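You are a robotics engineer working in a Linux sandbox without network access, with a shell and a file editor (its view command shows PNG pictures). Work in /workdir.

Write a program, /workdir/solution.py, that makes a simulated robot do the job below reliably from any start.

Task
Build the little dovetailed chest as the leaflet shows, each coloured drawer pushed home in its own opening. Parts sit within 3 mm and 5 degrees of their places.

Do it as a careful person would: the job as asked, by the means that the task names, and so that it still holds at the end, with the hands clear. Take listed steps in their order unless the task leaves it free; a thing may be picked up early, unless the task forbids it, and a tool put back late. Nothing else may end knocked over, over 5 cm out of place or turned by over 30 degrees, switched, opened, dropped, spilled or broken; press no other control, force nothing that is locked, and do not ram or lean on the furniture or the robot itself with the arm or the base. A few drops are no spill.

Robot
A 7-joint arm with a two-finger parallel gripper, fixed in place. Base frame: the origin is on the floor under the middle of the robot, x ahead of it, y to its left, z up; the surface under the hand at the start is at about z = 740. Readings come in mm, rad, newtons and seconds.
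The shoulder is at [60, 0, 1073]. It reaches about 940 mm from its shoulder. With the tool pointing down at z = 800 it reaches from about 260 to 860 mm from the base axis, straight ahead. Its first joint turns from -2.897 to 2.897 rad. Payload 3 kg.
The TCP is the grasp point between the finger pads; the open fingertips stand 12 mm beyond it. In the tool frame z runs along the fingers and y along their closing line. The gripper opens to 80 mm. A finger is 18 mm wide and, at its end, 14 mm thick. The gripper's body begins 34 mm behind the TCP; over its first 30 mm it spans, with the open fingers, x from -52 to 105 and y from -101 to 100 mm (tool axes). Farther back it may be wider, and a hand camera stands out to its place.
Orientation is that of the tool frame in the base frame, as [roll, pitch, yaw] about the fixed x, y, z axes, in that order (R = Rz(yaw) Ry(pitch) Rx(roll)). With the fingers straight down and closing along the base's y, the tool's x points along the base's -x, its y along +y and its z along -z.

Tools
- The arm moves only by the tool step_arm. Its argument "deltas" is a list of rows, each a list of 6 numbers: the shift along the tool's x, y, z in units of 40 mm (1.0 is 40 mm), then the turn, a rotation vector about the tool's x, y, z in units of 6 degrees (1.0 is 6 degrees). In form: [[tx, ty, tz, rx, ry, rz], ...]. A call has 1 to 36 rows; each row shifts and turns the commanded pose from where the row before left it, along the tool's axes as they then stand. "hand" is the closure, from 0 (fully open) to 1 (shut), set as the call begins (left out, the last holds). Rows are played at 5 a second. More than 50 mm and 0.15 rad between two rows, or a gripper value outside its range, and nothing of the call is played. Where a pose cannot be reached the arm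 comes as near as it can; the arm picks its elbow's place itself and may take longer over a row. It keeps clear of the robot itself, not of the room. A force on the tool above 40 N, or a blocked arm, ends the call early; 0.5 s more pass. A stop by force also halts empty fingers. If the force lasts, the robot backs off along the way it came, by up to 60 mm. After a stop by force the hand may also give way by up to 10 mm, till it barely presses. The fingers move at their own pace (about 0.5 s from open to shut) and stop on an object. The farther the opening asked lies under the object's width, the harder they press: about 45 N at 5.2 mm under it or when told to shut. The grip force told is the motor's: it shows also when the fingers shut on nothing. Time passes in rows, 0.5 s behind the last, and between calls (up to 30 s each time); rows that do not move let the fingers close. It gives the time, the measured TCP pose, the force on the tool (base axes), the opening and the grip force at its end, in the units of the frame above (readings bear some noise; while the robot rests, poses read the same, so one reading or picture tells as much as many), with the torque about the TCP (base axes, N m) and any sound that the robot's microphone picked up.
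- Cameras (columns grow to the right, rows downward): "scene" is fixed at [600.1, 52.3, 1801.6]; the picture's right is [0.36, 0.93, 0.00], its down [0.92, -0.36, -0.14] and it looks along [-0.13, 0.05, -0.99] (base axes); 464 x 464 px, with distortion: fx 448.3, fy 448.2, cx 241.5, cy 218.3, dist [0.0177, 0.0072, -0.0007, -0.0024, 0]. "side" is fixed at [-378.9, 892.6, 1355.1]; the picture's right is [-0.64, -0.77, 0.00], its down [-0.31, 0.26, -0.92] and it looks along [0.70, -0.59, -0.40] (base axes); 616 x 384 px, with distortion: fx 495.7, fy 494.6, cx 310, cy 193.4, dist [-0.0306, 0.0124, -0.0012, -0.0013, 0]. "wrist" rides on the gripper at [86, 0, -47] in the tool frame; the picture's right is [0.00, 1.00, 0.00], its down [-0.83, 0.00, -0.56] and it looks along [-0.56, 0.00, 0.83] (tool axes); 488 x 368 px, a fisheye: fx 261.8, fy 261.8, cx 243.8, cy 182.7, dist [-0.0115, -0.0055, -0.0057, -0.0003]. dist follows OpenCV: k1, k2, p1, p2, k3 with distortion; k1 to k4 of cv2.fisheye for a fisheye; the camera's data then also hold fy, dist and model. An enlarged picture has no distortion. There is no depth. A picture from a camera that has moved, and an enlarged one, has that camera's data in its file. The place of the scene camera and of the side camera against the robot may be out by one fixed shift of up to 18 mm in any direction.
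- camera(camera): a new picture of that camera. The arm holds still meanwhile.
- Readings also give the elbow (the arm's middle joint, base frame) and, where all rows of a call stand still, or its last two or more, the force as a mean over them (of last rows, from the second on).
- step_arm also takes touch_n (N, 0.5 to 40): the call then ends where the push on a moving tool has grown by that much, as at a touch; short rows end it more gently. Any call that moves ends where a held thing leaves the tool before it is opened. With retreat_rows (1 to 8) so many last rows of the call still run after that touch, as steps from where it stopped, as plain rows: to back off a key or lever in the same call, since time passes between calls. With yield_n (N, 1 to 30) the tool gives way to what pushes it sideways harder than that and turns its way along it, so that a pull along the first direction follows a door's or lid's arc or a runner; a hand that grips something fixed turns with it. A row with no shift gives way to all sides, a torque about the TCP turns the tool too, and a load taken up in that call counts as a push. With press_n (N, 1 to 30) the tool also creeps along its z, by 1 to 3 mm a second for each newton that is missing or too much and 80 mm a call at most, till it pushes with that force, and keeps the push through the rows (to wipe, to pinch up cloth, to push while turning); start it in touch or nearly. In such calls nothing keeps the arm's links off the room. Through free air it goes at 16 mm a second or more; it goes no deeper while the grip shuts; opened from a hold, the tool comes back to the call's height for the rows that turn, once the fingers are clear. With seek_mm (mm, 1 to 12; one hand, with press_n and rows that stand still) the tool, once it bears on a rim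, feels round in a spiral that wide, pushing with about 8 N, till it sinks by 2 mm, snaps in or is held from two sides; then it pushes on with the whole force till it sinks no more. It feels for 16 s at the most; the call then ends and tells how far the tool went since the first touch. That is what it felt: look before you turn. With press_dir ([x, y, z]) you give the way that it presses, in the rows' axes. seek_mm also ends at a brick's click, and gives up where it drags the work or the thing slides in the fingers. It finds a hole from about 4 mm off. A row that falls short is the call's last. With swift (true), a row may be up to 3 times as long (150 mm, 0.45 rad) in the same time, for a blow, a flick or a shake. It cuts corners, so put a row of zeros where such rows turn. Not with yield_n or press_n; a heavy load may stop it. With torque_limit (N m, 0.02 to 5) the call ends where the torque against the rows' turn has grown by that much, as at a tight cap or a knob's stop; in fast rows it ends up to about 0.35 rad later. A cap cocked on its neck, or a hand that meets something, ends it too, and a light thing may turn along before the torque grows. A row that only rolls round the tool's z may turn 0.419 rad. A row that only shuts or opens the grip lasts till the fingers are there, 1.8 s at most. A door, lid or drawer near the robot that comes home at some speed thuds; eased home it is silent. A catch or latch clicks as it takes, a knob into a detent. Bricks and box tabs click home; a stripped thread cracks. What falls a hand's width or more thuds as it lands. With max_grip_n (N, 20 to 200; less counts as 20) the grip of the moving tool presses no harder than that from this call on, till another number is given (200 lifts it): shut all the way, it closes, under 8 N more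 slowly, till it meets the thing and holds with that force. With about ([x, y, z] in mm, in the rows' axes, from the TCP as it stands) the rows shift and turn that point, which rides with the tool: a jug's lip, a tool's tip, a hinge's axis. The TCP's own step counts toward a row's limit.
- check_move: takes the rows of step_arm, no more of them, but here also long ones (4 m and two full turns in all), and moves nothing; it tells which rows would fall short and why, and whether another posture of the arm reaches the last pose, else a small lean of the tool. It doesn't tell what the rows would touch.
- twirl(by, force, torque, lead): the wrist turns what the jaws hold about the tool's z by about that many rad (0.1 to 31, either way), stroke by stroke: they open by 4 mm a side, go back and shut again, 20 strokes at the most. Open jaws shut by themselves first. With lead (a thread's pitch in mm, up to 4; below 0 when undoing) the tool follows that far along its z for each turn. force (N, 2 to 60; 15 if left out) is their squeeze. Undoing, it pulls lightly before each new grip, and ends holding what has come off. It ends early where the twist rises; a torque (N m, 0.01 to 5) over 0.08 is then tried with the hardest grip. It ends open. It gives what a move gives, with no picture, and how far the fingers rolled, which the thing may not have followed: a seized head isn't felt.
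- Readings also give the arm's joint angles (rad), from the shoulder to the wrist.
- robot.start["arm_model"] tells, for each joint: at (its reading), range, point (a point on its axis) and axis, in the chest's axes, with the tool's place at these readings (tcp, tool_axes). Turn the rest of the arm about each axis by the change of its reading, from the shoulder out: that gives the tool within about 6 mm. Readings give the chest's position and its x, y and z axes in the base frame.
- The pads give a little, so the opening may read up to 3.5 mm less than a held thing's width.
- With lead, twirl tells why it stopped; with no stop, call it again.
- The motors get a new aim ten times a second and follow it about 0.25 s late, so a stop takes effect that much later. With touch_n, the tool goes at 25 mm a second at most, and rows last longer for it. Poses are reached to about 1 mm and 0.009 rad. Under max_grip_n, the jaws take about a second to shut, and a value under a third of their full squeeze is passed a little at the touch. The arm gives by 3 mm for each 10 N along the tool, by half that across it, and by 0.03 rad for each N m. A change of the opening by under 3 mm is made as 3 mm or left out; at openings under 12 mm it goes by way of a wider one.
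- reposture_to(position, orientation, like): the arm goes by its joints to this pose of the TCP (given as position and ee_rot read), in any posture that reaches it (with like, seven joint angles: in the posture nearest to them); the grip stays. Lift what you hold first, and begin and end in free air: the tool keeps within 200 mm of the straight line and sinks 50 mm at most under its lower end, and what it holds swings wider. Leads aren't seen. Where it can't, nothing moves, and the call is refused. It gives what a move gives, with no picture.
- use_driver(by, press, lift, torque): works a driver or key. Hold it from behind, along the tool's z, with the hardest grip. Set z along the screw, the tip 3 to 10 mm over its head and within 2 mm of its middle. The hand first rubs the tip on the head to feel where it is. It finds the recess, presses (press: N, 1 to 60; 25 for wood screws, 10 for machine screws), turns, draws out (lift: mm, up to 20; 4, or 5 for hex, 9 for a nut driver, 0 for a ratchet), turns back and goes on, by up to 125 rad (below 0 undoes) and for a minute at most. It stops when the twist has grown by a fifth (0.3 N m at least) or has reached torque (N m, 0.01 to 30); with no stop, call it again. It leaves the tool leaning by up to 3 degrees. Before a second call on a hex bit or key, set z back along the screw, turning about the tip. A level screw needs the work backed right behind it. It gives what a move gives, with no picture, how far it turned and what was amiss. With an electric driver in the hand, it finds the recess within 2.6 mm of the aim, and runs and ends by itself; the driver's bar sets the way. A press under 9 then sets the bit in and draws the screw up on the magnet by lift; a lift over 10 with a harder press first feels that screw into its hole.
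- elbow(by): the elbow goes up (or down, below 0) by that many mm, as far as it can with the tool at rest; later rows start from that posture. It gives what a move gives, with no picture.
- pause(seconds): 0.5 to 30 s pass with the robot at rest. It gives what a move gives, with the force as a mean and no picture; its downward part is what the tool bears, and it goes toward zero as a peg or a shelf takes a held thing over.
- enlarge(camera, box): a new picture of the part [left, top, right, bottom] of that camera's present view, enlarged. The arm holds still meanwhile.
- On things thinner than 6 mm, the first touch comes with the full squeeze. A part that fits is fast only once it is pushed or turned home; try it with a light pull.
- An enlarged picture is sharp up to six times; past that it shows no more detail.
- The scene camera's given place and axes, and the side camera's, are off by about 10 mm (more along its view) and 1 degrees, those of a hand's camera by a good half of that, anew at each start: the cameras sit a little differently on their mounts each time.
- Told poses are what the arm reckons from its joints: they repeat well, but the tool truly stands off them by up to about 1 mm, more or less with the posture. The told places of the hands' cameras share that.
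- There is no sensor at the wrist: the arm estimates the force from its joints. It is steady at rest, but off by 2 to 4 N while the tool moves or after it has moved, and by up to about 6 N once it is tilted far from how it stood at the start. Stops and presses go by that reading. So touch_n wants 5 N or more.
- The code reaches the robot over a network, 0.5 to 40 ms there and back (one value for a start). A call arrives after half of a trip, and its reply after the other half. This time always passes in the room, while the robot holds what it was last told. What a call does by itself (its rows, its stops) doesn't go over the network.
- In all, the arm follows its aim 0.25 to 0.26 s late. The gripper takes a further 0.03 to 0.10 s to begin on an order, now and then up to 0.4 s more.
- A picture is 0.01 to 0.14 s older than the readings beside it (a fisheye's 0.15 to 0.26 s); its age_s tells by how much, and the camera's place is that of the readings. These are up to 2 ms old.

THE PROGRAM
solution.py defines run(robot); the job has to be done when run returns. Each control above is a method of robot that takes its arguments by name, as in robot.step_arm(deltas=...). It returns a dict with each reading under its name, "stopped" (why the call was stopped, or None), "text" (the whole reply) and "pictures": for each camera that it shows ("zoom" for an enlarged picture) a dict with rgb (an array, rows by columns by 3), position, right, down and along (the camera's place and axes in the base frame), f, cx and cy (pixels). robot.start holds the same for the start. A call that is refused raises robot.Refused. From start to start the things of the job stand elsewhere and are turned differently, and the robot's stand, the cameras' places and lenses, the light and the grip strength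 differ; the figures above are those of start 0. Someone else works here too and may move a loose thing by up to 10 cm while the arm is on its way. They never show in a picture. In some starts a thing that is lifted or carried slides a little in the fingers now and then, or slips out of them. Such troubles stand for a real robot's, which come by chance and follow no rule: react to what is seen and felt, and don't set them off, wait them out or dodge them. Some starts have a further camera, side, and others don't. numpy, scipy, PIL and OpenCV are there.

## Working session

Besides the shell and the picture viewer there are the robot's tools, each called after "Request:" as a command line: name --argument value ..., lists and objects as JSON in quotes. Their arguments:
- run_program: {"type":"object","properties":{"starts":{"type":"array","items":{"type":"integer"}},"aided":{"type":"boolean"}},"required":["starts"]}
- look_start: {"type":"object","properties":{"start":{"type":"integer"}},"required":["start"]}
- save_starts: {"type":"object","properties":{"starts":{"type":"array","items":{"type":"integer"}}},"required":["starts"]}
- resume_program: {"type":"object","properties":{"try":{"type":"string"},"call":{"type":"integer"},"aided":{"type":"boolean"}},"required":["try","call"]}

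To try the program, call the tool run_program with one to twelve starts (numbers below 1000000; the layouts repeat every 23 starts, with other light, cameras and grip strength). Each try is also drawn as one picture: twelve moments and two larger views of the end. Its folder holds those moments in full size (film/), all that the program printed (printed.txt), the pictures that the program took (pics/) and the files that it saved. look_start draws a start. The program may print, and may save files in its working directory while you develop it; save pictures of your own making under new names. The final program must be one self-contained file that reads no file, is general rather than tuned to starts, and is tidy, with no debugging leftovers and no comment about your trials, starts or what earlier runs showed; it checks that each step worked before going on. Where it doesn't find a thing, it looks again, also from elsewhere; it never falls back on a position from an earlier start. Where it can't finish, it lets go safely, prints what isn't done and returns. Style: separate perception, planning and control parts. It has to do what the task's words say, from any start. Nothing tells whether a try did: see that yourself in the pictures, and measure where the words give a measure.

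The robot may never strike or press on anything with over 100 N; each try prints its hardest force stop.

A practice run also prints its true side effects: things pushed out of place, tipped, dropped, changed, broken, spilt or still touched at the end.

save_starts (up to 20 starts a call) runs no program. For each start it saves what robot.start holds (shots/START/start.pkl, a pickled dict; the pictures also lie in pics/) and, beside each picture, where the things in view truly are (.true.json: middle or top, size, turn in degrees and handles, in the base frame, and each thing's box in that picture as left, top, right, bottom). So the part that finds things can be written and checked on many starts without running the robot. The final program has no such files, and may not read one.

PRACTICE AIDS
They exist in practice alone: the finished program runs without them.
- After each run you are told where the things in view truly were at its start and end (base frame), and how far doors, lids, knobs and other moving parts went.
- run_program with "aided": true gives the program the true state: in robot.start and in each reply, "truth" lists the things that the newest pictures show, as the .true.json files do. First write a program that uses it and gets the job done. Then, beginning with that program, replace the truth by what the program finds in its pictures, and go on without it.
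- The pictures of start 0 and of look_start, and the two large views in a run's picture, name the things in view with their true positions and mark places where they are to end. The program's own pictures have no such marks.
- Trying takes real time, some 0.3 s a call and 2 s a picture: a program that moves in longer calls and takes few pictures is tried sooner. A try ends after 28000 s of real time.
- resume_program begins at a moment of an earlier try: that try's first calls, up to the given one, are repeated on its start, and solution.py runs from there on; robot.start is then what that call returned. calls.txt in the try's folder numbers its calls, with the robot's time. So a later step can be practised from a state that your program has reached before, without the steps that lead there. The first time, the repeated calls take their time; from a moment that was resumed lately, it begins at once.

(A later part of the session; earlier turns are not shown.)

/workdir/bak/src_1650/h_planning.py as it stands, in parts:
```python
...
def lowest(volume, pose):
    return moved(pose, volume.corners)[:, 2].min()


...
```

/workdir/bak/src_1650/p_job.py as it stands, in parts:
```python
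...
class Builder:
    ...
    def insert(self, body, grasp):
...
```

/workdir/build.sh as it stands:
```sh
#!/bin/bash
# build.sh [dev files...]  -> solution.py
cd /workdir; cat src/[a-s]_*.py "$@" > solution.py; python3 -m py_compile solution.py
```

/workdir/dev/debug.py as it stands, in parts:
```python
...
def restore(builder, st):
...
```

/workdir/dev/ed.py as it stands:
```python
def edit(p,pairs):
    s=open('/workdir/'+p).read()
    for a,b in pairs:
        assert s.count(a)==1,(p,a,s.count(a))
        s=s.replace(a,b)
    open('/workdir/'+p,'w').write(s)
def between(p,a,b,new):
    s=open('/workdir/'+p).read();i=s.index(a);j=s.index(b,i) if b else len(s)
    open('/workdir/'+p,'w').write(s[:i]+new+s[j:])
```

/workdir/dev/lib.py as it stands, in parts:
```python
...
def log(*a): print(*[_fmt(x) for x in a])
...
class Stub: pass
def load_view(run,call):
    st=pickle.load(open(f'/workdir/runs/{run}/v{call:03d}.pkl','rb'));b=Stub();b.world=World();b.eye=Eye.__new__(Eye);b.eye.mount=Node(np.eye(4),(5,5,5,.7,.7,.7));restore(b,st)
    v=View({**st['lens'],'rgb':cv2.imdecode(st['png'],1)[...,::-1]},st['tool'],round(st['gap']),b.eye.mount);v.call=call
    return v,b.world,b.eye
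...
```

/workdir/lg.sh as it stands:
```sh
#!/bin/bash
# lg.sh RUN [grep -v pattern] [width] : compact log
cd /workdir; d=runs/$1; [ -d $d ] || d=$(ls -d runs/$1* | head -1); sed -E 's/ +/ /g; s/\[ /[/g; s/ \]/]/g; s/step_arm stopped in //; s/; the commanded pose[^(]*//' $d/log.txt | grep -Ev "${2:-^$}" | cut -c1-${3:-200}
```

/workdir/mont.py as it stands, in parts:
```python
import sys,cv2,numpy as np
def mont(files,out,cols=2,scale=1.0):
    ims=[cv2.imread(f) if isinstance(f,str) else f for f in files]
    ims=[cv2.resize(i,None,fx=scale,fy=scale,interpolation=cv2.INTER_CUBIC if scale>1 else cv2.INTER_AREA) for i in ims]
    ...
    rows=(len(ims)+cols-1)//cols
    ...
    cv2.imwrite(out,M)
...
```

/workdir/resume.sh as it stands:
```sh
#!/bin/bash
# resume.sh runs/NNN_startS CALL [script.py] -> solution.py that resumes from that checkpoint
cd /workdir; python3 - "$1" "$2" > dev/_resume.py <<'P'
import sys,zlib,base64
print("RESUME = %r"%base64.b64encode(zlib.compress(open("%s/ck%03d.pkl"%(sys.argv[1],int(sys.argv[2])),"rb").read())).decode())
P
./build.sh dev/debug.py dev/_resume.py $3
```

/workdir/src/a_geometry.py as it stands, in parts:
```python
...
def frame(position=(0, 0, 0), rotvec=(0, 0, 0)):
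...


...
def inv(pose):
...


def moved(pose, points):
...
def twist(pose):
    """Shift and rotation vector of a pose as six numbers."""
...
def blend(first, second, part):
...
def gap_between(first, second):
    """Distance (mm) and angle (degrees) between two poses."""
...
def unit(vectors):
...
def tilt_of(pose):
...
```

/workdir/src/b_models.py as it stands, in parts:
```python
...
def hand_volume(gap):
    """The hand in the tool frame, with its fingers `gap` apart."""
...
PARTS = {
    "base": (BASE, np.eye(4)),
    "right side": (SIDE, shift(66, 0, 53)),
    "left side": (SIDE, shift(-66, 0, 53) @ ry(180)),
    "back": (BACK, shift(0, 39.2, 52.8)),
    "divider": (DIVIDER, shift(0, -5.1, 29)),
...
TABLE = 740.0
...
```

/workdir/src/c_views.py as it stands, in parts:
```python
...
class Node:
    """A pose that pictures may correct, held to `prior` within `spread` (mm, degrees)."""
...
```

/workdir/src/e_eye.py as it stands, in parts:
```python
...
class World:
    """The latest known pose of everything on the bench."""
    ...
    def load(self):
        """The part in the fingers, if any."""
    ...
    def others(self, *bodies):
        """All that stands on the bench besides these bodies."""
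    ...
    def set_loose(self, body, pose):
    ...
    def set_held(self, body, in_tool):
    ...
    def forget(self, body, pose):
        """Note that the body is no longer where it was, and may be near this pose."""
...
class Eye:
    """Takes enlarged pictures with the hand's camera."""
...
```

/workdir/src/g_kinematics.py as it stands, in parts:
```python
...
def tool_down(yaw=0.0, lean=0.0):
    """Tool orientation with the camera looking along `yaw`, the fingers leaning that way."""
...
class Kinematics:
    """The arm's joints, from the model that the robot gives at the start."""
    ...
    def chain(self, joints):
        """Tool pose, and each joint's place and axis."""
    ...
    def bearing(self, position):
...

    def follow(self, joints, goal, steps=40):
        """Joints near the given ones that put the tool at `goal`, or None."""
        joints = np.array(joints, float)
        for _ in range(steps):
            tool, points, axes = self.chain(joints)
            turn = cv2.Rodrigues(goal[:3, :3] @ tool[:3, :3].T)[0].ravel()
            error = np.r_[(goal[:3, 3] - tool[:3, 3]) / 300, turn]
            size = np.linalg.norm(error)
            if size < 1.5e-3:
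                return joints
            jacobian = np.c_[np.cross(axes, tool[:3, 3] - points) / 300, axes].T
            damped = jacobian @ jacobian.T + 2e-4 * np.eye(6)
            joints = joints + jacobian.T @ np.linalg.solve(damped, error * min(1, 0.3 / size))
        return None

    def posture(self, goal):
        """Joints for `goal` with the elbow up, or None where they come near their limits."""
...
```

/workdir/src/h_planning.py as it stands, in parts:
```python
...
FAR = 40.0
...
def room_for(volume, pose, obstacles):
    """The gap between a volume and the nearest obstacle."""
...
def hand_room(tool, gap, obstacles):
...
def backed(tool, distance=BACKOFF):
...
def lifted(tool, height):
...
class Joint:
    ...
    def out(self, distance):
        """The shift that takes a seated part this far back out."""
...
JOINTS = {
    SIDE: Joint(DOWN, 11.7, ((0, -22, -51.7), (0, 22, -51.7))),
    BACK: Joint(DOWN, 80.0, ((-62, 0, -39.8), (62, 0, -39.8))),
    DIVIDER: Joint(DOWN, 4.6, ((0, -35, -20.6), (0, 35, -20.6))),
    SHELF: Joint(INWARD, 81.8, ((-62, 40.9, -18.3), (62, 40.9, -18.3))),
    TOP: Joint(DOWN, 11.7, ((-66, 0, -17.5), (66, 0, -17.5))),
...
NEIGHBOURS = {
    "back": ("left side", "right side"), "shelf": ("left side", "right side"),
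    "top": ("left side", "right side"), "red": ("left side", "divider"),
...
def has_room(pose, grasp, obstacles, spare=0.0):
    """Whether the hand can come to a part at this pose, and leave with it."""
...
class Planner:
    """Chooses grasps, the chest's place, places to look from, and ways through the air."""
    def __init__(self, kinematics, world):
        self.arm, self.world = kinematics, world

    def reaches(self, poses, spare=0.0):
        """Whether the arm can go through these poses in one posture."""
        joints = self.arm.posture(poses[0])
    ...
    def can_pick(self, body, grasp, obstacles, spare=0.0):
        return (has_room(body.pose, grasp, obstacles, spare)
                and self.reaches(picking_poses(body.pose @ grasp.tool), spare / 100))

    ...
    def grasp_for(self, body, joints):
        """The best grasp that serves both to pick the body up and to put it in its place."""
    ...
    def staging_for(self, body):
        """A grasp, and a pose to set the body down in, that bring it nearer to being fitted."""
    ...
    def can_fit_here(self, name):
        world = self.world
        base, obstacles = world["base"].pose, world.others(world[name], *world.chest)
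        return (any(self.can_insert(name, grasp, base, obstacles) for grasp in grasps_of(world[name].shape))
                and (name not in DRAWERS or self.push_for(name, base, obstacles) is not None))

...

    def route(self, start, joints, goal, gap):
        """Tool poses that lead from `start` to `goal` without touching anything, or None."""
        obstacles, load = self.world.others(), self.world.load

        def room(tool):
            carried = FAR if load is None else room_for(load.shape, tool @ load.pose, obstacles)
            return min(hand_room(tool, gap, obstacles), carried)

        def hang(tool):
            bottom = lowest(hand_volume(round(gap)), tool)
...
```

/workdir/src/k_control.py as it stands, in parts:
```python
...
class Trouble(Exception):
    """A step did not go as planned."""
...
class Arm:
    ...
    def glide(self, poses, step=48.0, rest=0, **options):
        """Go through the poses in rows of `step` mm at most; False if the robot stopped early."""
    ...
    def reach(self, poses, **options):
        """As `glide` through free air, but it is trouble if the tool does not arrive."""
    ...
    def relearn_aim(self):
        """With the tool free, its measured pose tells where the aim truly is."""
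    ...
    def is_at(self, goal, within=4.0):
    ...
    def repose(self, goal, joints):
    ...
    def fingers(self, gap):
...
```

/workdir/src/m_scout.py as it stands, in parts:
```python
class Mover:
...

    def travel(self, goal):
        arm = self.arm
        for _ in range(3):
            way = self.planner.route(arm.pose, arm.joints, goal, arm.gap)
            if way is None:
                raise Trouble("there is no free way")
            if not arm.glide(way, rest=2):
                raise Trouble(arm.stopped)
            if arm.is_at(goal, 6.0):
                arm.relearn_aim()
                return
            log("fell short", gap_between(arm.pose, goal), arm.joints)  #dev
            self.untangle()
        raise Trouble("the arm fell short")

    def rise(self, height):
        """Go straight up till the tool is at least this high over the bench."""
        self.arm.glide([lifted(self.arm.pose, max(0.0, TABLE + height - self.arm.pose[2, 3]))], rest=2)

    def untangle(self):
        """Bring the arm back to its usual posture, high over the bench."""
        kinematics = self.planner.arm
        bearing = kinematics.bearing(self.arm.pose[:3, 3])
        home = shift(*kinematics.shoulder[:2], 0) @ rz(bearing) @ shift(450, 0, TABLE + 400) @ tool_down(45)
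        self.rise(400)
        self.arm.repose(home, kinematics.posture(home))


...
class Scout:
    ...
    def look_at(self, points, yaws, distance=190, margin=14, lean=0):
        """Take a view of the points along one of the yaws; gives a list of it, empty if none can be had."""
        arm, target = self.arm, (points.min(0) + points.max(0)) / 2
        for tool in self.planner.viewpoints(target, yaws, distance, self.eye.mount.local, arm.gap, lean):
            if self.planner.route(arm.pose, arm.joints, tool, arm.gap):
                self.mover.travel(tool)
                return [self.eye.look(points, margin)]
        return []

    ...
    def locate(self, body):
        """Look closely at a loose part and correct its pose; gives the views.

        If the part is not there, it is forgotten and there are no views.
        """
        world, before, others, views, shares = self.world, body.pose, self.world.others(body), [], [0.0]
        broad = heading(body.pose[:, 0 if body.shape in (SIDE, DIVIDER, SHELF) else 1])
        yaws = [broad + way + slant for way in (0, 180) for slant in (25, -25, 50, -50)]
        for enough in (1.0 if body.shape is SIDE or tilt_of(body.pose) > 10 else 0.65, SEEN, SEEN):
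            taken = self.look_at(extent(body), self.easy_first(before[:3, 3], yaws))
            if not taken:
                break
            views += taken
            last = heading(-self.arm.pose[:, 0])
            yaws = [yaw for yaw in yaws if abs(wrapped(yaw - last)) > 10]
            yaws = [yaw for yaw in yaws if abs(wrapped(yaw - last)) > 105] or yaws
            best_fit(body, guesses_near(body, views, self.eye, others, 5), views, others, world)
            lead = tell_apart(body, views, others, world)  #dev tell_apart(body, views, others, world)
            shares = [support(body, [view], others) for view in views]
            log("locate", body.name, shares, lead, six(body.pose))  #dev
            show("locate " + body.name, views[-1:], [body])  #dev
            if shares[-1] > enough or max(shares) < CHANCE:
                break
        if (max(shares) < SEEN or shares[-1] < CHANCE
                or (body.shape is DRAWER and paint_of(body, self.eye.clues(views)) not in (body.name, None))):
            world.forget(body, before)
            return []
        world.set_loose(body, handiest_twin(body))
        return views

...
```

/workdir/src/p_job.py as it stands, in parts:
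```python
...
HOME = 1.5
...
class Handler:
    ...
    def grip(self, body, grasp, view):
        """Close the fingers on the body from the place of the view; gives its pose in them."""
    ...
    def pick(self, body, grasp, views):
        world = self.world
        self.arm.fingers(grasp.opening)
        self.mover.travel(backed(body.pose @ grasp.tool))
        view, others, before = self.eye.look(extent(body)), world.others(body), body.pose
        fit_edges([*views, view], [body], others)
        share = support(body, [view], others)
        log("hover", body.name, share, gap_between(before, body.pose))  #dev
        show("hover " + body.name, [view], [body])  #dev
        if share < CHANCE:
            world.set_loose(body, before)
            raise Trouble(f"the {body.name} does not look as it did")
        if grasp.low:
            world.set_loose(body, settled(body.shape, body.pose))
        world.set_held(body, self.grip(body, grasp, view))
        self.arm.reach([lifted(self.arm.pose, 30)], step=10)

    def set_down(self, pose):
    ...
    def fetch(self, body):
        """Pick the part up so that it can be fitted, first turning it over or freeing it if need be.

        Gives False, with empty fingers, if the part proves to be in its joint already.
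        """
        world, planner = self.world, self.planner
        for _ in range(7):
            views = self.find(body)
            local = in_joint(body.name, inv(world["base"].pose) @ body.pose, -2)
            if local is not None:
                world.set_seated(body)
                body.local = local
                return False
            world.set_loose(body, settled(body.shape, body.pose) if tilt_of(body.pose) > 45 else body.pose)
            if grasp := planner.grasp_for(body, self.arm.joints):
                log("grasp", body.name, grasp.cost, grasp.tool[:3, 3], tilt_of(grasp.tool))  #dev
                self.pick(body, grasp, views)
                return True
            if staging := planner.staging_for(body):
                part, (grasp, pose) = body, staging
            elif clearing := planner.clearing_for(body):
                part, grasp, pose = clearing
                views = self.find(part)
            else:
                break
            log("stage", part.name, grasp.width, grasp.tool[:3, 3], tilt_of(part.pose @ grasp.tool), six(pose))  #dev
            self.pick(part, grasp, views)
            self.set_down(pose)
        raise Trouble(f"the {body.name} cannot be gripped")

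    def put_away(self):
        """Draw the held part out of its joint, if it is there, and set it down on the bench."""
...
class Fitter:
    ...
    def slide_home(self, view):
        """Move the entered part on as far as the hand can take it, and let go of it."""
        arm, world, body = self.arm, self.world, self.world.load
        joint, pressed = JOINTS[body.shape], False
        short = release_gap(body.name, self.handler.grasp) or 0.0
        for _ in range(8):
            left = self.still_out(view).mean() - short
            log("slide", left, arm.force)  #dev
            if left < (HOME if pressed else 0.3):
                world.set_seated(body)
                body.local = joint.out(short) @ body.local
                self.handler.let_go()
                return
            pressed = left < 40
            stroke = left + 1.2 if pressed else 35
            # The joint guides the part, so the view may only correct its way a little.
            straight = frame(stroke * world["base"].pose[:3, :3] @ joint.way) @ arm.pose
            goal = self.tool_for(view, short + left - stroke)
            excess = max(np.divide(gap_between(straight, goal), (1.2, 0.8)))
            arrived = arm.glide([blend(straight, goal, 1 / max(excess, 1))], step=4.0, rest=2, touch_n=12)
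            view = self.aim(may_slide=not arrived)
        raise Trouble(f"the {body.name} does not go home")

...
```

```bash
cd /workdir; ./lg.sh 024_start10 'watch|line up|slide|probe|entered|gone|paint|calib view|inspect|find|hover|grip' 150 | awk '/checkpoint 8/{f=1} f' | head -24; echo; ./lg.sh 024_start1 'watch|line up|slide|probe|entered|gone|paint|calib view|inspect|find' 170 | grep -n -E "TROUBLE|STOP|stage|candid|landed|set down|checkpoint|SOUND|cpu" | head -70
```

```text
[311 448s] checkpoint 8
[313 452s] locate yellow (0.75) inf [264.13 -191.82 765.65 -17.86 5.92 125.23]
[316 463s] locate yellow (0.74 0.85) inf [264.33 -192.57 765.9 -18.11 5.88 125.08]
[316 463s] stage yellow 56 [0. 0. 8.] 16.96 [566.9 -301.23 758. 0. 0. -27.91]
[319 475s] fell short (183.05 0.18) [0.31 -1.55 -0.9 3.03 -1.2 1.64 -0.39]
[322 482s] fell short (185.44 0.41) [0.31 -1.55 -0.9 3.04 -1.2 1.64 -0.4]
[325 490s] fell short (184.64 0.45) [0.3 -1.56 -0.9 3.04 -1.2 1.64 -0.4]
[327 494s] TROUBLE the arm fell short
[327 494s] checkpoint 8
[335 504s] check chest 0.84 [560.84 -131.72 753.37 0. -0.06 2.06]
[337 508s] locate yellow (0.75) inf [264.37 -191.95 765.72 -17.95 5.98 125.22]
[339 514s] locate yellow (0.73 0.85) inf [264.19 -192.7 765.9 -18.12 5.97 125.15]
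[339 514s] stage yellow 56 [0. 0. 8.] 17.03 [566.96 -301.61 758. 0. 0. -27.94]
[341 524s] fell short (190.87 0.18) [-1.54 -1.72 1.07 3.03 1.09 1.48 -2.05]
[344 532s] fell short (185.16 0.41) [0.32 -1.57 -0.9 3.03 -1.21 1.65 -0.4]
[347 539s] fell short (186.86 0.39) [0.3 -1.55 -0.89 3.03 -1.19 1.63 -0.41]
[349 543s] TROUBLE the arm fell short
[349 543s] checkpoint 8
[357 553s] check chest 0.84 [561.08 -131.76 753.33 -0.01 -0.07 2.06]
[359 557s] locate yellow (0.74) inf [264.26 -191.93 766.05 -17.85 5.92 125.28]
[361 564s] locate yellow (0.73 0.83) inf [264.12 -192.53 766.09 -18.05 5.88 125.17]
[361 564s] stage yellow 56 [0. 0. 8.] 16.94 [567.19 -301.65 758. 0. 0. -27.94]
[363 574s] fell short (190.75 0.18) [-1.54 -1.72 1.07 3.03 1.09 1.48 -2.05]
[366 581s] fell short (184.75 0.30) [0.31 -1.55 -0.9 3.03 -1.2 1.64 -0.4]

14:[45 118s] checkpoint 1
20:[94 158s] TROUBLE the right side does not go home
21:[94 158s] checkpoint 1
22:[99 166s] set down 0.89 [0.91 0.45 -1.11 0.19 -0.88 0.21]
23:[102 170s] landed [0.1 -1.1 7.4] [0.01 -0.61 -1.87 -0.02 -0.25 0.12]
30:[154 226s] checkpoint 2
41:[193 282s] STOPPED row 4: the force on the tool changed by as much as was asked(1.20 -0.10 0.80)
42:[215 294s] checkpoint 3
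47:[250 326s] checkpoint 4
49:[252 329s] stage divider 6 [0. 0. 8.] 0.20 [692.75 151.61 760.6 0. 0. -10.3]
52:[261 344s] set down 0.74 [-0.07 0.17 0.07 -0.26 -0.02 0.06]
53:[264 348s] landed [0.6 0.1 2.4] [0.38 -0.01 -0.79 0.11 0.13 -0.03]
59:[323 413s] checkpoint 5
65:[362 460s] checkpoint 6
70:[394 494s] checkpoint 7
77:[441 570s] checkpoint 8
79:[443 573s] stage yellow 56 [0. -23. 11.] 18.39 [660.76 150.04 758. 0. 0. 19.23]
82:[453 594s] set down 0.71 [0.15 0.24 -0.28 0.37 -0.22 -0.01]
83:[456 598s] landed [1.5 -0.9 4.3] [0.44 0.1 -0.04 0.11 0.14 -0.04]
89:[502 665s] checkpoint 9
94:[512 681s] STOPPED row 6: the held thing left the tool(1.30 0.10 0.40)
95:[512 681s] TROUBLE the part has slipped out of the fingers
96:[512 681s] checkpoint 9
97:[513 682s] SOUND (heard: thud)
99:[526 706s] candidates blue ((0.19 0.18) (0.18 0.16) (0.17 0.17) (0.00 0.00))
106:[548 761s] candidates blue ((0.24 0.21))
110:[566 795s] candidates blue ((0.22 0.22))
114:[573 815s] TROUBLE the blue was not found
115:[573 815s] checkpoint 9
117:[592 850s] candidates blue ((0.26 0.23))
121:[610 880s] candidates blue ((0.19 0.18))
125:[616 896s] TROUBLE the blue was not found
126:[616 896s] checkpoint 9
128:[636 935s] candidates blue ((0.21 0.21))
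136:[663 995s] candidates blue ((0.19 0.17))
140:[669 1012s] TROUBLE the blue was not found
141:[669 1012s] checkpoint 9
143:[689 1051s] candidates blue ((0.22 0.21))
149:[711 1100s] candidates blue ((0.19 0.18))
153:[719 1130s] TROUBLE the blue was not found
154:[719 1130s] checkpoint 9
156:[738 1166s] candidates blue ((0.19 0.19))
162:[760 1213s] candidates blue ((0.20 0.18))
166:[767 1238s] TROUBLE the blue was not found
167:[767 1238s] checkpoint 9
169:[787 1279s] candidates blue ((0.25 0.19))
173:[805 1314s] candidates blue ((0.19 0.18))
177:[811 1325s] TROUBLE the blue was not found
178:[811 1325s] checkpoint 9
180:[830 1361s] candidates blue ((0.26 0.25))
184:[848 1397s] candidates blue ((0.20 0.19))
188:[854 1415s] TROUBLE the blue was not found
189:[854 1415s] checkpoint 9
191:[873 1451s] candidates blue ((0.28 0.25))
195:[891 1487s] candidates blue ((0.19 0.19))
201:[901 1515s] TROUBLE the blue was not found
202:[901 1515s] checkpoint 9
204:[920 1552s] candidates blue ((0.27 0.20))
208:[938 1593s] candidates blue ((0.23 0.19))
212:[945 1612s] TROUBLE the blue was not found
213:[945 1612s] checkpoint 9
215:[964 1651s] candidates blue ((0.24 0.21))
221:[986 1699s] candidates blue ((0.18 0.17))
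225:[992 1714s] TROUBLE the blue was not found
241:[992 1714s] cpu 236.17
```

```bash
cd /workdir && ./lg.sh 024_start1 'xx' 170 | grep -E "^\[(50[2-9]|51[0-4]) " ; sed -n '508,514p' runs/024_start1/calls.txt | cut -c1-200;  ./lg.sh 024_start1 'line up' 150 | grep -E "^\[(7[0-9]|8[0-9]|9[0-4]) "; ls runs/024_start1 | grep -v -E "^(v|o|ck)[0-9]"
```

```text
[502 665s] watch 0.81 0 [522.99 181.89 753.45 79.53] 
[502 665s] inspect yellow [-0.16 0.85 -0.14 0.02 -0.06 -0.03]
[502 665s] gone? yellow 0.63 220.19
[502 665s] checkpoint 9
[504 671s] locate blue (0.86) inf [393.27 -102.32 768.74 -0.02 0.13 -45.1]
[504 671s] paint (0.33 0.33 0.73 0.33)
[504 671s] grasp blue 0.00 [0. -23. 11.] 18.00
[507 674s] hover blue 0.85 (0.38 0.04)
[510 678s] grip blue 56.00 [2.3 0. -0.5]
[512 681s] STOPPED row 6: the held thing left the tool(1.30 0.10 0.40)
[512 681s] TROUBLE the part has slipped out of the fingers
[512 681s] checkpoint 9
[513 682s] SOUND (heard: thud)
508 675.3 s step_arm
509 676.8 s step_arm
510 678.2 s step_arm
511 679.5 s step_arm
512 681.1 s step_arm
513 682.1 s step_arm
514 683.0 s step_arm
[70 147s] watch 0.89 0.80 [523.9 180.9 753.11 -24.83] [0.86 0.44 -0.85 0.2 -0.42 0.17]
[70 147s] entered [2.52 2.65]
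[70 147s] slide 9.12 [0.6 0.1 -1.2]
[73 149s] watch 0.86 0.79 [523.73 181.07 753.08 -24.84] [0.9 0.44 -0.88 0.2 -0.5 0.18]
[73 149s] slide 1.60 [-2.5 -1.6 7.7]
[76 150s] watch 0.87 0.78 [523.67 181.05 753.09 -24.74] [0.97 0.44 -0.96 0.17 -0.61 0.21]
[76 150s] slide 1.66 [-2.2 -1.8 7.3]
[79 152s] watch 0.87 0.77 [523.6 180.95 753.06 -24.69] [0.96 0.44 -1.01 0.18 -0.69 0.21]
[79 152s] slide 1.73 [-1.6 -3.1 5.8]
[82 153s] watch 0.87 0.84 [523.63 180.96 753.15 -24.7] [0.95 0.43 -0.98 0.16 -0.67 0.25]
[82 153s] slide 1.68 [-0.9 -2.4 6.1]
[85 154s] watch 0.87 0.84 [523.62 180.92 753.16 -24.67] [0.95 0.42 -0.95 0.18 -0.73 0.25]
[85 154s] slide 1.70 [-1.4 -2. 6.9]
[88 156s] watch 0.87 0.83 [523.64 180.89 753.11 -24.64] [0.91 0.41 -0.9 0.19 -0.75 0.25]
[88 156s] slide 1.64 [-1.2 -2. 6.6]
[91 157s] watch 0.87 0.83 [523.66 180.87 753.1 -24.62] [0.93 0.41 -0.92 0.19 -0.8 0.26]
[91 157s] slide 1.65 [-0.6 -2.5 6.6]
[94 158s] watch 0.87 0.83 [523.68 180.79 753.11 -24.6] [0.93 0.41 -0.91 0.2 -0.84 0.25]
[94 158s] TROUBLE the right side does not go home
[94 158s] checkpoint 1
calls.txt
film
film.png
log.txt
pics
printed.txt
solution.py
```

View /workdir/runs/024_start1/film.png

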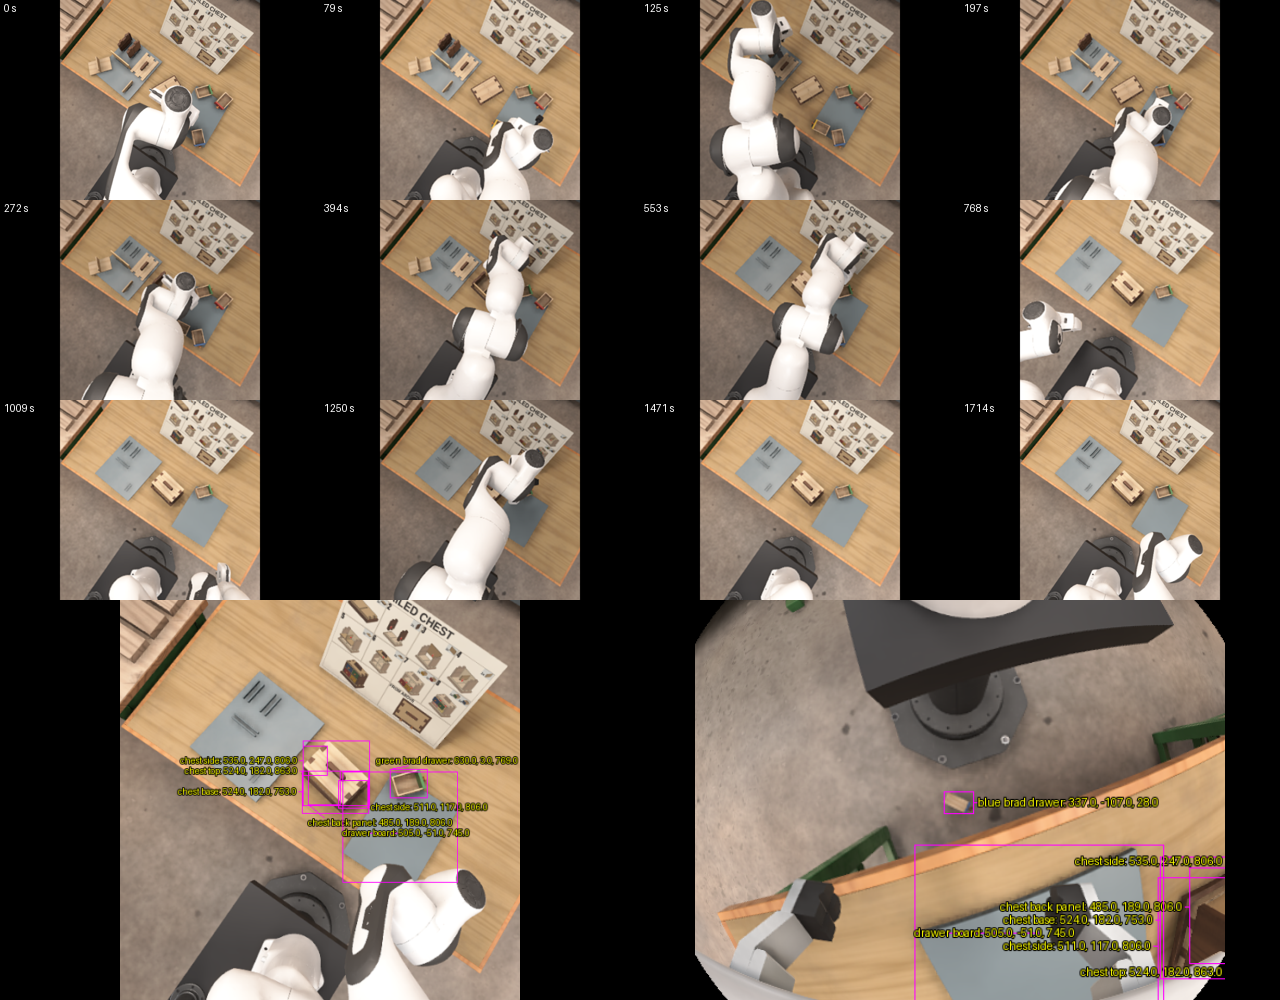

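```bash
cd /workdir && cat >> dev/lib.py <<'P'
def load_ck(run,call):
    st=pickle.load(open(f'/workdir/runs/{run}/ck{call:03d}.pkl','rb'));b=Stub();b.world=World();b.eye=Eye.__new__(Eye);b.eye.mount=Node(np.eye(4),(5,5,5,.7,.7,.7));restore(b,st)
    b.planner=Planner(Kinematics(st['start']),b.world);return b
P
cat > dev/t21.py <<'P'
exec(open('/workdir/dev/lib.py').read())
b=load_ck('024_start10',327);w,pl=b.world,b.planner;K=pl.arm
print(K.low,K.high,K.shoulder)
g,pose=pl.staging_for(w['yellow']);goal=backed(w['yellow'].pose@g.tool)
v,_,_=load_view('024_start10',316);st=v.tool.prior
way=pl.route(st,K.posture(st),goal,70);j=K.posture(st)
for p in way:
    j=K.follow(j,p);print(p[:3,3].round(),round(np.linalg.norm(p[:2,3]-K.shoulder[:2])),j,round(tilt_of(p)))
P
python3 dev/t21.py
cat > dev/s_chk.py <<'P'
def SCRIPT(b):
    pl=b.planner;w=b.world;K=pl.arm
    g,pose=pl.staging_for(w['yellow']);goal=backed(w['yellow'].pose@g.tool)
    way=pl.route(b.arm.pose,b.arm.joints,goal,70);aims=[b.arm.aim]+way
    rows=[]
    for p,q in zip(aims,aims[1:]):
        s=twist(inv(p)@q);rows.append([*(s[:3]/40).tolist(),*(np.degrees(s[3:])/6).tolist()])
    r=b.arm.robot.check_move(deltas=rows);print(len(rows),list(r.keys()),r['text'][:900])
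P
./resume.sh runs/024_start10 311 dev/s_chk.py
```

```text
[-2.86 -1.73 -2.86  0.1  -2.86 -0.58 -3.65] [2.86 1.73 2.86 3.04 2.86 3.12 2.08] [  60.1    0.  1073. ]
[ 262. -207. 1102.] 289 [-0.91 -0.73 -0.01  2.62  0.17  1.45  0.69] 15
[ 261. -204. 1101.] 286 [-0.87 -0.76 -0.02  2.64  0.14  1.43  0.56] 13
[ 261. -201. 1101.] 284 [-0.83 -0.79 -0.03  2.67  0.1   1.41  0.44] 11
[ 260. -199. 1100.] 282 [-0.79 -0.82 -0.04  2.69  0.07  1.38  0.32] 8
[ 259. -196. 1100.] 280 [-0.76 -0.85 -0.05  2.71  0.03  1.36  0.2 ] 6
[ 259. -194. 1100.] 278 [-0.72 -0.88 -0.07  2.73 -0.01  1.35  0.08] 4
[ 259. -192. 1100.] 276 [-0.68 -0.91 -0.08  2.75 -0.05  1.33 -0.03] 2
[ 259. -190. 1100.] 275 [-0.64 -0.94 -0.09  2.77 -0.1   1.31 -0.15] 1
[ 258. -188. 1100.] 273 [-0.6  -0.97 -0.1   2.79 -0.14  1.3  -0.27] 3
[ 259. -186. 1100.] 272 [-0.56 -1.   -0.12  2.81 -0.19  1.28 -0.38] 5
[ 259. -185. 1100.] 271 [-0.52 -1.03 -0.13  2.83 -0.23  1.27 -0.5 ] 8
[ 259. -183. 1100.] 270 [-0.49 -1.07 -0.14  2.85 -0.28  1.26 -0.61] 10
[ 260. -181. 1101.] 270 [-0.45 -1.1  -0.15  2.87 -0.33  1.25 -0.73] 12
[ 260. -180. 1101.] 269 [-0.41 -1.13 -0.16  2.88 -0.38  1.25 -0.84] 15
[ 261. -178. 1102.] 268 [-0.37 -1.16 -0.17  2.9  -0.42  1.24 -0.95] 17
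[ 261. -178.  817.] 268 [-2.24 -0.4   1.52  3.16 -0.74 -0.3  -0.54] 17
```

Request:
resume_program --try "024_start10" --call 316

```text
start 10: the program ran to its end; ended at 470 s after 6 calls; force stops 0; side effects: none; picture: runs/025_start10/film.png
truly, at the start (base frame, mm): chest base middle [590.0, -219.0, 753.0], turned -27.0 degrees; chest side middle [866.0, 52.0, 803.0], turned 40.0 degrees; chest side middle [817.0, 11.0, 803.0], turned -140.0 degrees; chest back panel middle [769.0, 90.0, 791.0], turned -140.0 degrees; chest divider middle [620.0, 79.0, 772.0], turned -140.0 degrees; chest shelf middle [748.0, 219.0, 772.0], turned 24.0 degrees; chest top middle [746.0, -93.0, 768.0], turned 119.0 degrees; red brad drawer middle [367.0, -451.0, 769.0], turned 172.0 degrees; yellow brad drawer middle [264.0, -193.0, 766.0], turned 126.0 degrees; blue brad drawer middle [210.0, -360.0, 766.0], turned 14.0 degrees; green brad drawer middle [428.0, -330.0, 769.0], turned -135.0 degrees
truly, at the end (base frame, mm): chest base middle [561.0, -132.0, 753.0], turned 2.0 degrees; chest side middle [494.0, -134.0, 806.0], turned -178.0 degrees; chest side middle [627.0, -129.0, 806.0], turned 2.0 degrees; chest back panel middle [559.0, -92.0, 806.0], turned -178.0 degrees; chest divider middle [561.0, -137.0, 782.0], turned -178.0 degrees; chest shelf middle [560.0, -136.0, 824.0], turned 2.0 degrees; chest top middle [561.0, -132.0, 863.0], turned 2.0 degrees; red brad drawer middle [530.0, -144.0, 784.0], turned 2.0 degrees; yellow brad drawer middle [264.0, -193.0, 766.0], turned 126.0 degrees; blue brad drawer middle [210.0, -360.0, 766.0], turned 14.0 degrees; green brad drawer middle [428.0, -330.0, 769.0], turned -135.0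 degrees; drawer board middle [344.0, -320.0, 745.0], turned -135.0 degrees
16 ['stopped', 'text', 'would fall short', 'pictures'] would fall short: row 16 (row 16: the arm would meet the robot's body; short by 181.0 mm and 0.0 rad; another posture of the arm reaches the last pose)
```

```bash
cd /workdir && python3 - <<'P'
exec(open('dev/ed.py').read())
s=open('src/h_planning.py').read()
i=s.index('\n    def route(')
s=s[:i]+'''

class Router:
    """Finds ways through the air for the hand, and what it holds, from one pose to another."""

    CLEARANCE = 22.0

    def __init__(self, kinematics, world, gap, start, joints, goal):
        self.arm, self.obstacles, self.load, self.gap = kinematics, world.others(), world.load, gap
        self.start, self.joints, self.goal = start, joints, goal
        self.room_at_ends = np.array([self.room(start), self.room(goal)])

    def bottom(self, tool):
        hand = lowest(hand_volume(round(self.gap)), tool)
        return min(hand, lowest(self.load.shape, tool @ self.load.pose)) if self.load else hand

    def room(self, tool):
        carried = room_for(self.load.shape, tool @ self.load.pose, self.obstacles) if self.load else FAR
        return min(hand_room(tool, self.gap, self.obstacles), carried, self.bottom(tool) - TABLE)

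    def spare_room(self, tool):
        """The room beyond what is needed; near the ends, less is needed if they are cramped."""
        distances = np.linalg.norm(np.array([self.start[:3, 3], self.goal[:3, 3]]) - tool[:3, 3], axis=1)
        return self.room(tool) - min(self.CLEARANCE, (self.room_at_ends - 2 + 0.2 * distances).min())

    def is_clear(self, way):
        joints, margin = self.joints, min(0.0, self.arm.margin(self.joints)) - 0.06
        for before, after in zip([self.start] + way, way):
            count = 2 + int(gap_between(before, after)[0] / 45)
            for pose in (blend(before, after, (k + 1) / count) for k in range(count)):
                joints = self.arm.follow(joints, pose)
                if joints is None or self.arm.margin(joints) < margin or self.spare_room(pose) < 0:
                    return False
        return True

    def raised(self, pose, joints, height):
        """The pose, and its joints, lifted towards `height` as far as the arm goes."""
        while pose[2, 3] < height - 1:
            higher = lifted(pose, min(25.0, height - pose[2, 3]))
            moved_joints = self.arm.follow(joints, higher)
            if moved_joints is None or self.arm.margin(moved_joints) < min(0.0, self.arm.margin(joints)):
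                break
            pose, joints = higher, moved_joints
        return pose, joints

    def swing(self, first, last):
        """Tool poses as the joints go evenly from one set of readings to another."""
        distance = gap_between(self.arm.chain(first)[0], self.arm.chain(last)[0])[0]
        count = 1 + int(max(abs(last - first).max() / 0.14, distance / 42))
        return [self.arm.chain(first + (last - first) * k / count)[0] for k in range(1, count)]

    def lowered(self, way):
        """The way brought down to just above what it passes over, so that nothing could fall far."""
        least, heights = min(self.start[2, 3], self.goal[2, 3]), []
        for pose in way[:-1]:
            while (step := min(self.spare_room(pose) - 6, pose[2, 3] - least)) > 2:
                pose = lifted(pose, -step)
            heights.append(pose[2, 3])
        return [lifted(pose, min(0.0, max(heights[max(k - 1, 0):k + 2]) - pose[2, 3]))
                for k, pose in enumerate(way[:-1])] + way[-1:]

    def ways(self):
        """Lists of tool poses that lead to the goal without touching anything, the lowest first."""
        arm, start, goal = self.arm, self.start, self.goal
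        final = arm.posture(goal)
        tops = [moved(o.pose, o.shape.corners)[:, 2].max() for o in self.obstacles if o.name != "leaflet"]
        ceiling = max(tops) + 25 if len(tops) > 3 else TABLE + 150
        hang = max(pose[2, 3] - self.bottom(pose) for pose in (start, goal))
        heights = [ceiling + hang + more for more in (0, 50, 110, 170)]
        distance, angle = gap_between(start, goal)
        if distance < 130 and angle < 70:
            heights.insert(0, 0.0)
        for detour, height in itertools.product((False, True), heights) if final is not None else ():
            (up, first), (over, last) = self.raised(start, self.joints, height), self.raised(goal, final, height)
            stops = [first, last]
            if detour:
                stops[1:1] = [joints for joints in map(arm.posture, (arm.at_ease(up, height), arm.at_ease(over, height)))
                              if joints is not None]
            way = [up, *(pose for a, b in zip(stops, stops[1:]) for pose in self.swing(a, b)), over, goal]
            if self.is_clear(way):
                low = self.lowered(way) if self.load else way
                yield low if low is way or self.is_clear(low) else way
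'''
open('src/h_planning.py','w').write(s)
edit('src/g_kinematics.py',[('''    def follow(self, joints''','''    def at_ease(self, pose, height):
        """The pose at this height (or its own), at a distance from the shoulder that is easy to reach."""
        place = self.shoulder + 500 * unit((pose[:3, 3] - self.shoulder) * [1, 1, 0])
        return frame(np.r_[place[:2], max(height, pose[2, 3])] - pose[:3, 3]) @ pose

    def follow(self, joints''')])
between('src/m_scout.py','    def travel(self, goal):','    def rise(','''    def way_to(self, goal, skip=0):
        """A free way to the goal (a higher one for each that is skipped), or None."""
        arm, planner = self.arm, self.planner
        ways = Router(planner.arm, planner.world, arm.gap, arm.pose, arm.joints, goal).ways()
        return ([None] + list(itertools.islice(ways, skip + 1)))[-1]

    def travel(self, goal, way=None):
        arm = self.arm
        for attempt in range(3):
            way = way or self.way_to(goal, attempt)
            if way:
                if not arm.glide(way, rest=2):
                    raise Trouble(arm.stopped)
                if arm.is_at(goal, 6.0):
                    arm.relearn_aim()
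                    return
            log("fell short", way is None, gap_between(arm.pose, goal), arm.joints)  #dev
            way = None
            self.untangle()
        raise Trouble("the arm finds no way")

''')
between('src/m_scout.py','    def untangle(self):','''

# ====''','''    def untangle(self):
        """Bring the arm back to its usual posture, high over the bench."""
        kinematics = self.planner.arm
        self.rise(300)
        home = kinematics.at_ease(self.arm.pose, TABLE + 400)
        home[:3, :3] = tool_down(kinematics.bearing(home[:3, 3]) + 45)[:3, :3]
        self.arm.repose(home, kinematics.posture(home))
''')
edit('src/m_scout.py',[('''            if self.planner.route(arm.pose, arm.joints, tool, arm.gap):
                self.mover.travel(tool)
''','''            if way := self.mover.way_to(tool):
                self.mover.travel(tool, way)
''')])
edit('src/p_job.py',[("if left < (HOME if pressed else 0.3):","if left < (2.5 if pressed else 0.3):")])
P
cat > dev/t21.py <<'P'
exec(open('/workdir/dev/lib.py').read())
b=load_ck('024_start10',327);w,pl=b.world,b.planner;K=pl.arm
g,pose=pl.staging_for(w['yellow']);goal=backed(w['yellow'].pose@g.tool)
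v,_,_=load_view('024_start10',316);st=v.tool.prior
def rep(st,goal,gap):
    t=time.time();R=Router(K,w,gap,st,K.posture(st),goal);way=next(R.ways(),None)
    print('%.1fs'%(time.time()-t),way and [(round(np.linalg.norm(p[:2,3]-K.shoulder[:2])),round(R.bottom(p)-TABLE)) for p in way])
rep(st,goal,70)
y=w['yellow'];st=lifted(y.pose@g.tool,30);w.set_held(y,inv(g.tool));rep(st,lifted(pose@g.tool,25),56)
for run,ck,n in (('024_start1',502,'blue'),('024_start1',154,'left side'),('024_start1',215,'back'),('024_start1',362,'top')):
    b=load_ck(run,ck);w,pl=b.world,b.planner;K=pl.arm;y=w[n];g=pl.grasp_for(y,K.home)
    if g is None: continue
    st=lifted(y.pose@g.tool,30);w.set_held(y,inv(g.tool));J=JOINTS[y.shape]
    rep(st,w['base'].pose@J.out(J.depth+25)@PARTS[n][1]@g.tool,g.width)
P
python3 dev/t21.py
```

```text
0.5s None
0.4s [(279, 29), (321, 37), (360, 47), (395, 58), (427, 71), (454, 78), (477, 77), (497, 94), (513, 93), (527, 93), (538, 86), (547, 87), (555, 90), (563, 83), (571, 79), (580, 75), (590, 74), (590, 25)]
0.2s [(339, 40), (375, 40), (410, 40), (444, 73), (476, 143), (507, 147), (535, 147), (562, 147), (587, 147), (610, 148), (610, 69)]
0.3s [(756, 49), (739, 49), (719, 51), (696, 75), (672, 75), (646, 75), (617, 74), (587, 74), (556, 74), (523, 63), (489, 55), (454, 55), (454, 51)]
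0.1s [(660, 75), (636, 75), (611, 146), (584, 146), (557, 146), (528, 146), (498, 146), (468, 143), (468, 131)]
0.2s [(619, 193), (609, 194), (599, 195), (588, 196), (578, 196), (567, 196), (556, 196), (545, 196), (533, 196), (522, 195), (510, 194), (498, 193), (498, 143)]
```

```bash
cd /workdir && cat > dev/t22.py <<'P'
exec(open('/workdir/dev/lib.py').read())
def is_clear(self, way):
    joints, margin = self.joints, min(0.0, self.arm.margin(self.joints)) - 0.06
    for i,(before, after) in enumerate(zip([self.start] + way, way)):
        count = 2 + int(gap_between(before, after)[0] / 45)
        for pose in (blend(before, after, (k + 1) / count) for k in range(count)):
            joints = self.arm.follow(joints, pose)
            if joints is None or self.arm.margin(joints) < margin or self.spare_room(pose) < 0:
                print('  fail',i,len(way),pose[:3,3].round(),joints,round(self.spare_room(pose),1),round(self.room(pose),1),self.room_at_ends);return False
    return True
Router.is_clear=is_clear
exec(open('dev/t21.py').read().split('\n',1)[1].replace("('024_start1',502,'blue'),('024_start1',154,'left side'),('024_start1',215,'back'),","").replace("362,'top'))","362,'top'),)"))
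b=load_ck('024_start10',327);w,pl=b.world,b.planner;K=pl.arm
g,pose=pl.staging_for(w['yellow']);goal=backed(w['yellow'].pose@g.tool);print(K.posture(goal),K.posture(w['yellow'].pose@g.tool))
P
python3 dev/t22.py
```

```text
  fail 12 18 [ 257. -255.  853.] [-1.21 -0.15  0.3   2.94 -1.32  0.36  0.44] -0.2 21.8 [40.   18.17]
  fail 13 18 [ 259. -258.  855.] [-1.22 -0.15  0.3   2.93 -1.46  0.35  0.44] -0.4 21.6 [40.   18.17]
  fail 14 18 [ 263. -253.  851.] [-1.18 -0.13  0.26  2.92 -1.6   0.33  0.42] -2.1 19.9 [40.   18.17]
  fail 13 17 [ 266. -256.  851.] [-1.14 -0.12  0.21  2.91 -1.65  0.33  0.42] -3.0 19.0 [40.   18.17]
  fail 24 29 [ 318. -240.  843.] [-0.9  -0.02  0.03  2.83 -1.53  0.21  0.03] -5.0 17.0 [40.   18.17]
  fail 25 30 [ 314. -247.  850.] [-0.96 -0.04  0.09  2.84 -1.55  0.25  0.04] -1.7 20.3 [40.   18.17]
  fail 27 31 [ 307. -251.  853.] [-0.99 -0.06  0.12  2.85 -1.59  0.27  0.08] -0.8 21.2 [40.   18.17]
  fail 28 32 [ 302. -251.  852.] [-0.99 -0.07  0.11  2.85 -1.65  0.27  0.13] -1.4 20.6 [40.   18.17]
0.5s None
  fail 1 19 [ 273. -204.  806.] [-1.14  0.07  0.21  2.87 -1.97  0.18  0.5 ] -0.7 21.3 [23.16 20.33]
  fail 1 18 [ 274. -207.  807.] [-1.14  0.07  0.21  2.86 -1.97  0.19  0.5 ] -0.3 21.7 [23.16 20.33]
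0.4s [(279, 29), (321, 37), (360, 47), (395, 58), (427, 71), (454, 78), (477, 77), (497, 94), (513, 93), (527, 93), (538, 86), (547, 87), (555, 90), (563, 83), (571, 79), (580, 75), (590, 74), (590, 25)]
  fail 0 13 [562. 363. 834.] [ 0.62  0.55  0.    1.95  0.01  0.64 -2.42] -2.1 9.6 [ 8.67 24.93]
  fail 0 13 [562. 363. 827.] [ 0.62  0.56  0.    1.95  0.01  0.63 -2.42] -1.7 8.7 [ 8.67 24.93]
0.2s [(619, 193), (609, 194), (599, 195), (588, 196), (578, 196), (567, 196), (556, 196), (545, 196), (533, 196), (522, 195), (510, 194), (498, 193), (498, 143)]
[-1.39 -0.03  0.46  2.95 -1.93  0.13  0.39] [-0.16  0.29 -0.59  2.72 -2.6   0.06  1.28]
```

```bash
cd /workdir && python3 - <<'P'
exec(open('dev/ed.py').read())
between('src/h_planning.py','    def spare_room(self, tool):','    def raised(','''    def is_clear(self, way, clearance):
        """Whether the arm can go this way with this much room; right over its ends, less will do."""
        ends = np.array([self.start[:2, 3], self.goal[:2, 3]])
        joints, margin = self.joints, min(0.0, self.arm.margin(self.joints)) - 0.06
        for before, after in zip([self.start] + way, way):
            count = 2 + int(gap_between(before, after)[0] / 45)
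            for pose in (blend(before, after, (k + 1) / count) for k in range(count)):
                need = min(clearance, (self.room_at_ends + 0.25 * np.linalg.norm(ends - pose[:2, 3], axis=1)).min())
                joints = self.arm.follow(joints, pose)
                if joints is None or self.arm.margin(joints) < margin or self.room(pose) < need:
                    return False
        return True

''')
edit('src/h_planning.py',[
('''    CLEARANCE = 22.0

''',''),
("self.room_at_ends = np.array([self.room(start), self.room(goal)])","self.room_at_ends = np.minimum([self.room(start), self.room(goal)], 8.0) - 2"),
("min(self.spare_room(pose) - 6, pose[2, 3] - least)","min(self.room(pose) - 28, pose[2, 3] - least)"),
("for detour, height in itertools.product((False, True), heights) if final is not None else ():","for clearance, detour, height in itertools.product((20, 9), (False, True), heights) if final is not None else ():"),
('''            if self.is_clear(way):
                low = self.lowered(way) if self.load else way
                yield low if low is way or self.is_clear(low) else way
''','''            if self.is_clear(way, clearance):
                low = self.load and self.lowered(way)
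                yield low if low and self.is_clear(low, clearance) else way
'''),
('''        self.arm, self.world = kinematics, world

    def reaches''','''        self.arm, self.world = kinematics, world
        self.shunned = set()    # grasps that have failed since a part was last picked up

    def reaches'''),
('''        return (has_room(body.pose, grasp, obstacles, spare)
''','''        return ((spare > 0 or grasp not in self.shunned) and has_room(body.pose, grasp, obstacles, spare)
'''),
])
edit('src/p_job.py',[
('''        world = self.world
        self.arm.fingers(grasp.opening)
''','''        world = self.world
        self.planner.shunned.add(grasp)
        self.arm.fingers(grasp.opening)
'''),
('''        world.set_held(body, self.grip(body, grasp, view))
''','''        world.set_held(body, self.grip(body, grasp, view))
        self.planner.shunned.clear()
'''),
('''        raise Trouble(f"the {body.name} cannot be gripped")

    def put_away''','''        planner.shunned.clear()
        raise Trouble(f"the {body.name} cannot be gripped")

    def put_away'''),
('''            world.set_loose(body, before)
''','''            world.set_loose(body, before)
'''),
])
edit('src/m_scout.py',[('''            world.forget(body, before)
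            return []
''','''            world.forget(body, before)
            self.planner.shunned.clear()
            return []
''')])
P
python3 dev/t21.py
cat > dev/d_all.py <<'P'
DROPS = {"side": 1, "back": 1, "divider": 1, "shelf": 1, "top": 1, "red": 1, "yellow": .5, "blue": .5, "green": .5}
P
./build.sh dev/debug.py dev/d_all.py
```

```text
0.1s [(289, 178), (291, 167), (296, 157), (302, 149), (309, 141), (316, 134), (322, 126), (327, 119), (330, 110), (331, 102), (329, 93), (326, 85), (319, 76), (310, 68), (298, 61), (284, 56), (268, 51), (268, 51)]
0.3s [(279, 29), (312, 33), (344, 38), (373, 43), (399, 49), (424, 55), (445, 62), (465, 69), (482, 77), (497, 85), (511, 89), (523, 90), (534, 85), (544, 82), (555, 80), (566, 76), (577, 72), (590, 73), (590, 25)]
0.3s [(339, 40), (375, 40), (410, 40), (444, 73), (476, 143), (507, 147), (535, 147), (562, 147), (587, 147), (610, 148), (610, 69)]
0.3s [(756, 49), (739, 49), (719, 51), (696, 75), (672, 75), (646, 75), (617, 74), (587, 74), (556, 74), (523, 63), (489, 55), (454, 55), (454, 51)]
0.1s [(660, 75), (636, 75), (611, 146), (584, 146), (557, 146), (528, 147), (498, 147), (468, 143), (468, 131)]
0.2s [(619, 85), (609, 144), (599, 145), (589, 145), (578, 145), (567, 145), (556, 145), (545, 145), (533, 145), (522, 145), (510, 144), (498, 143), (498, 143)]
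```

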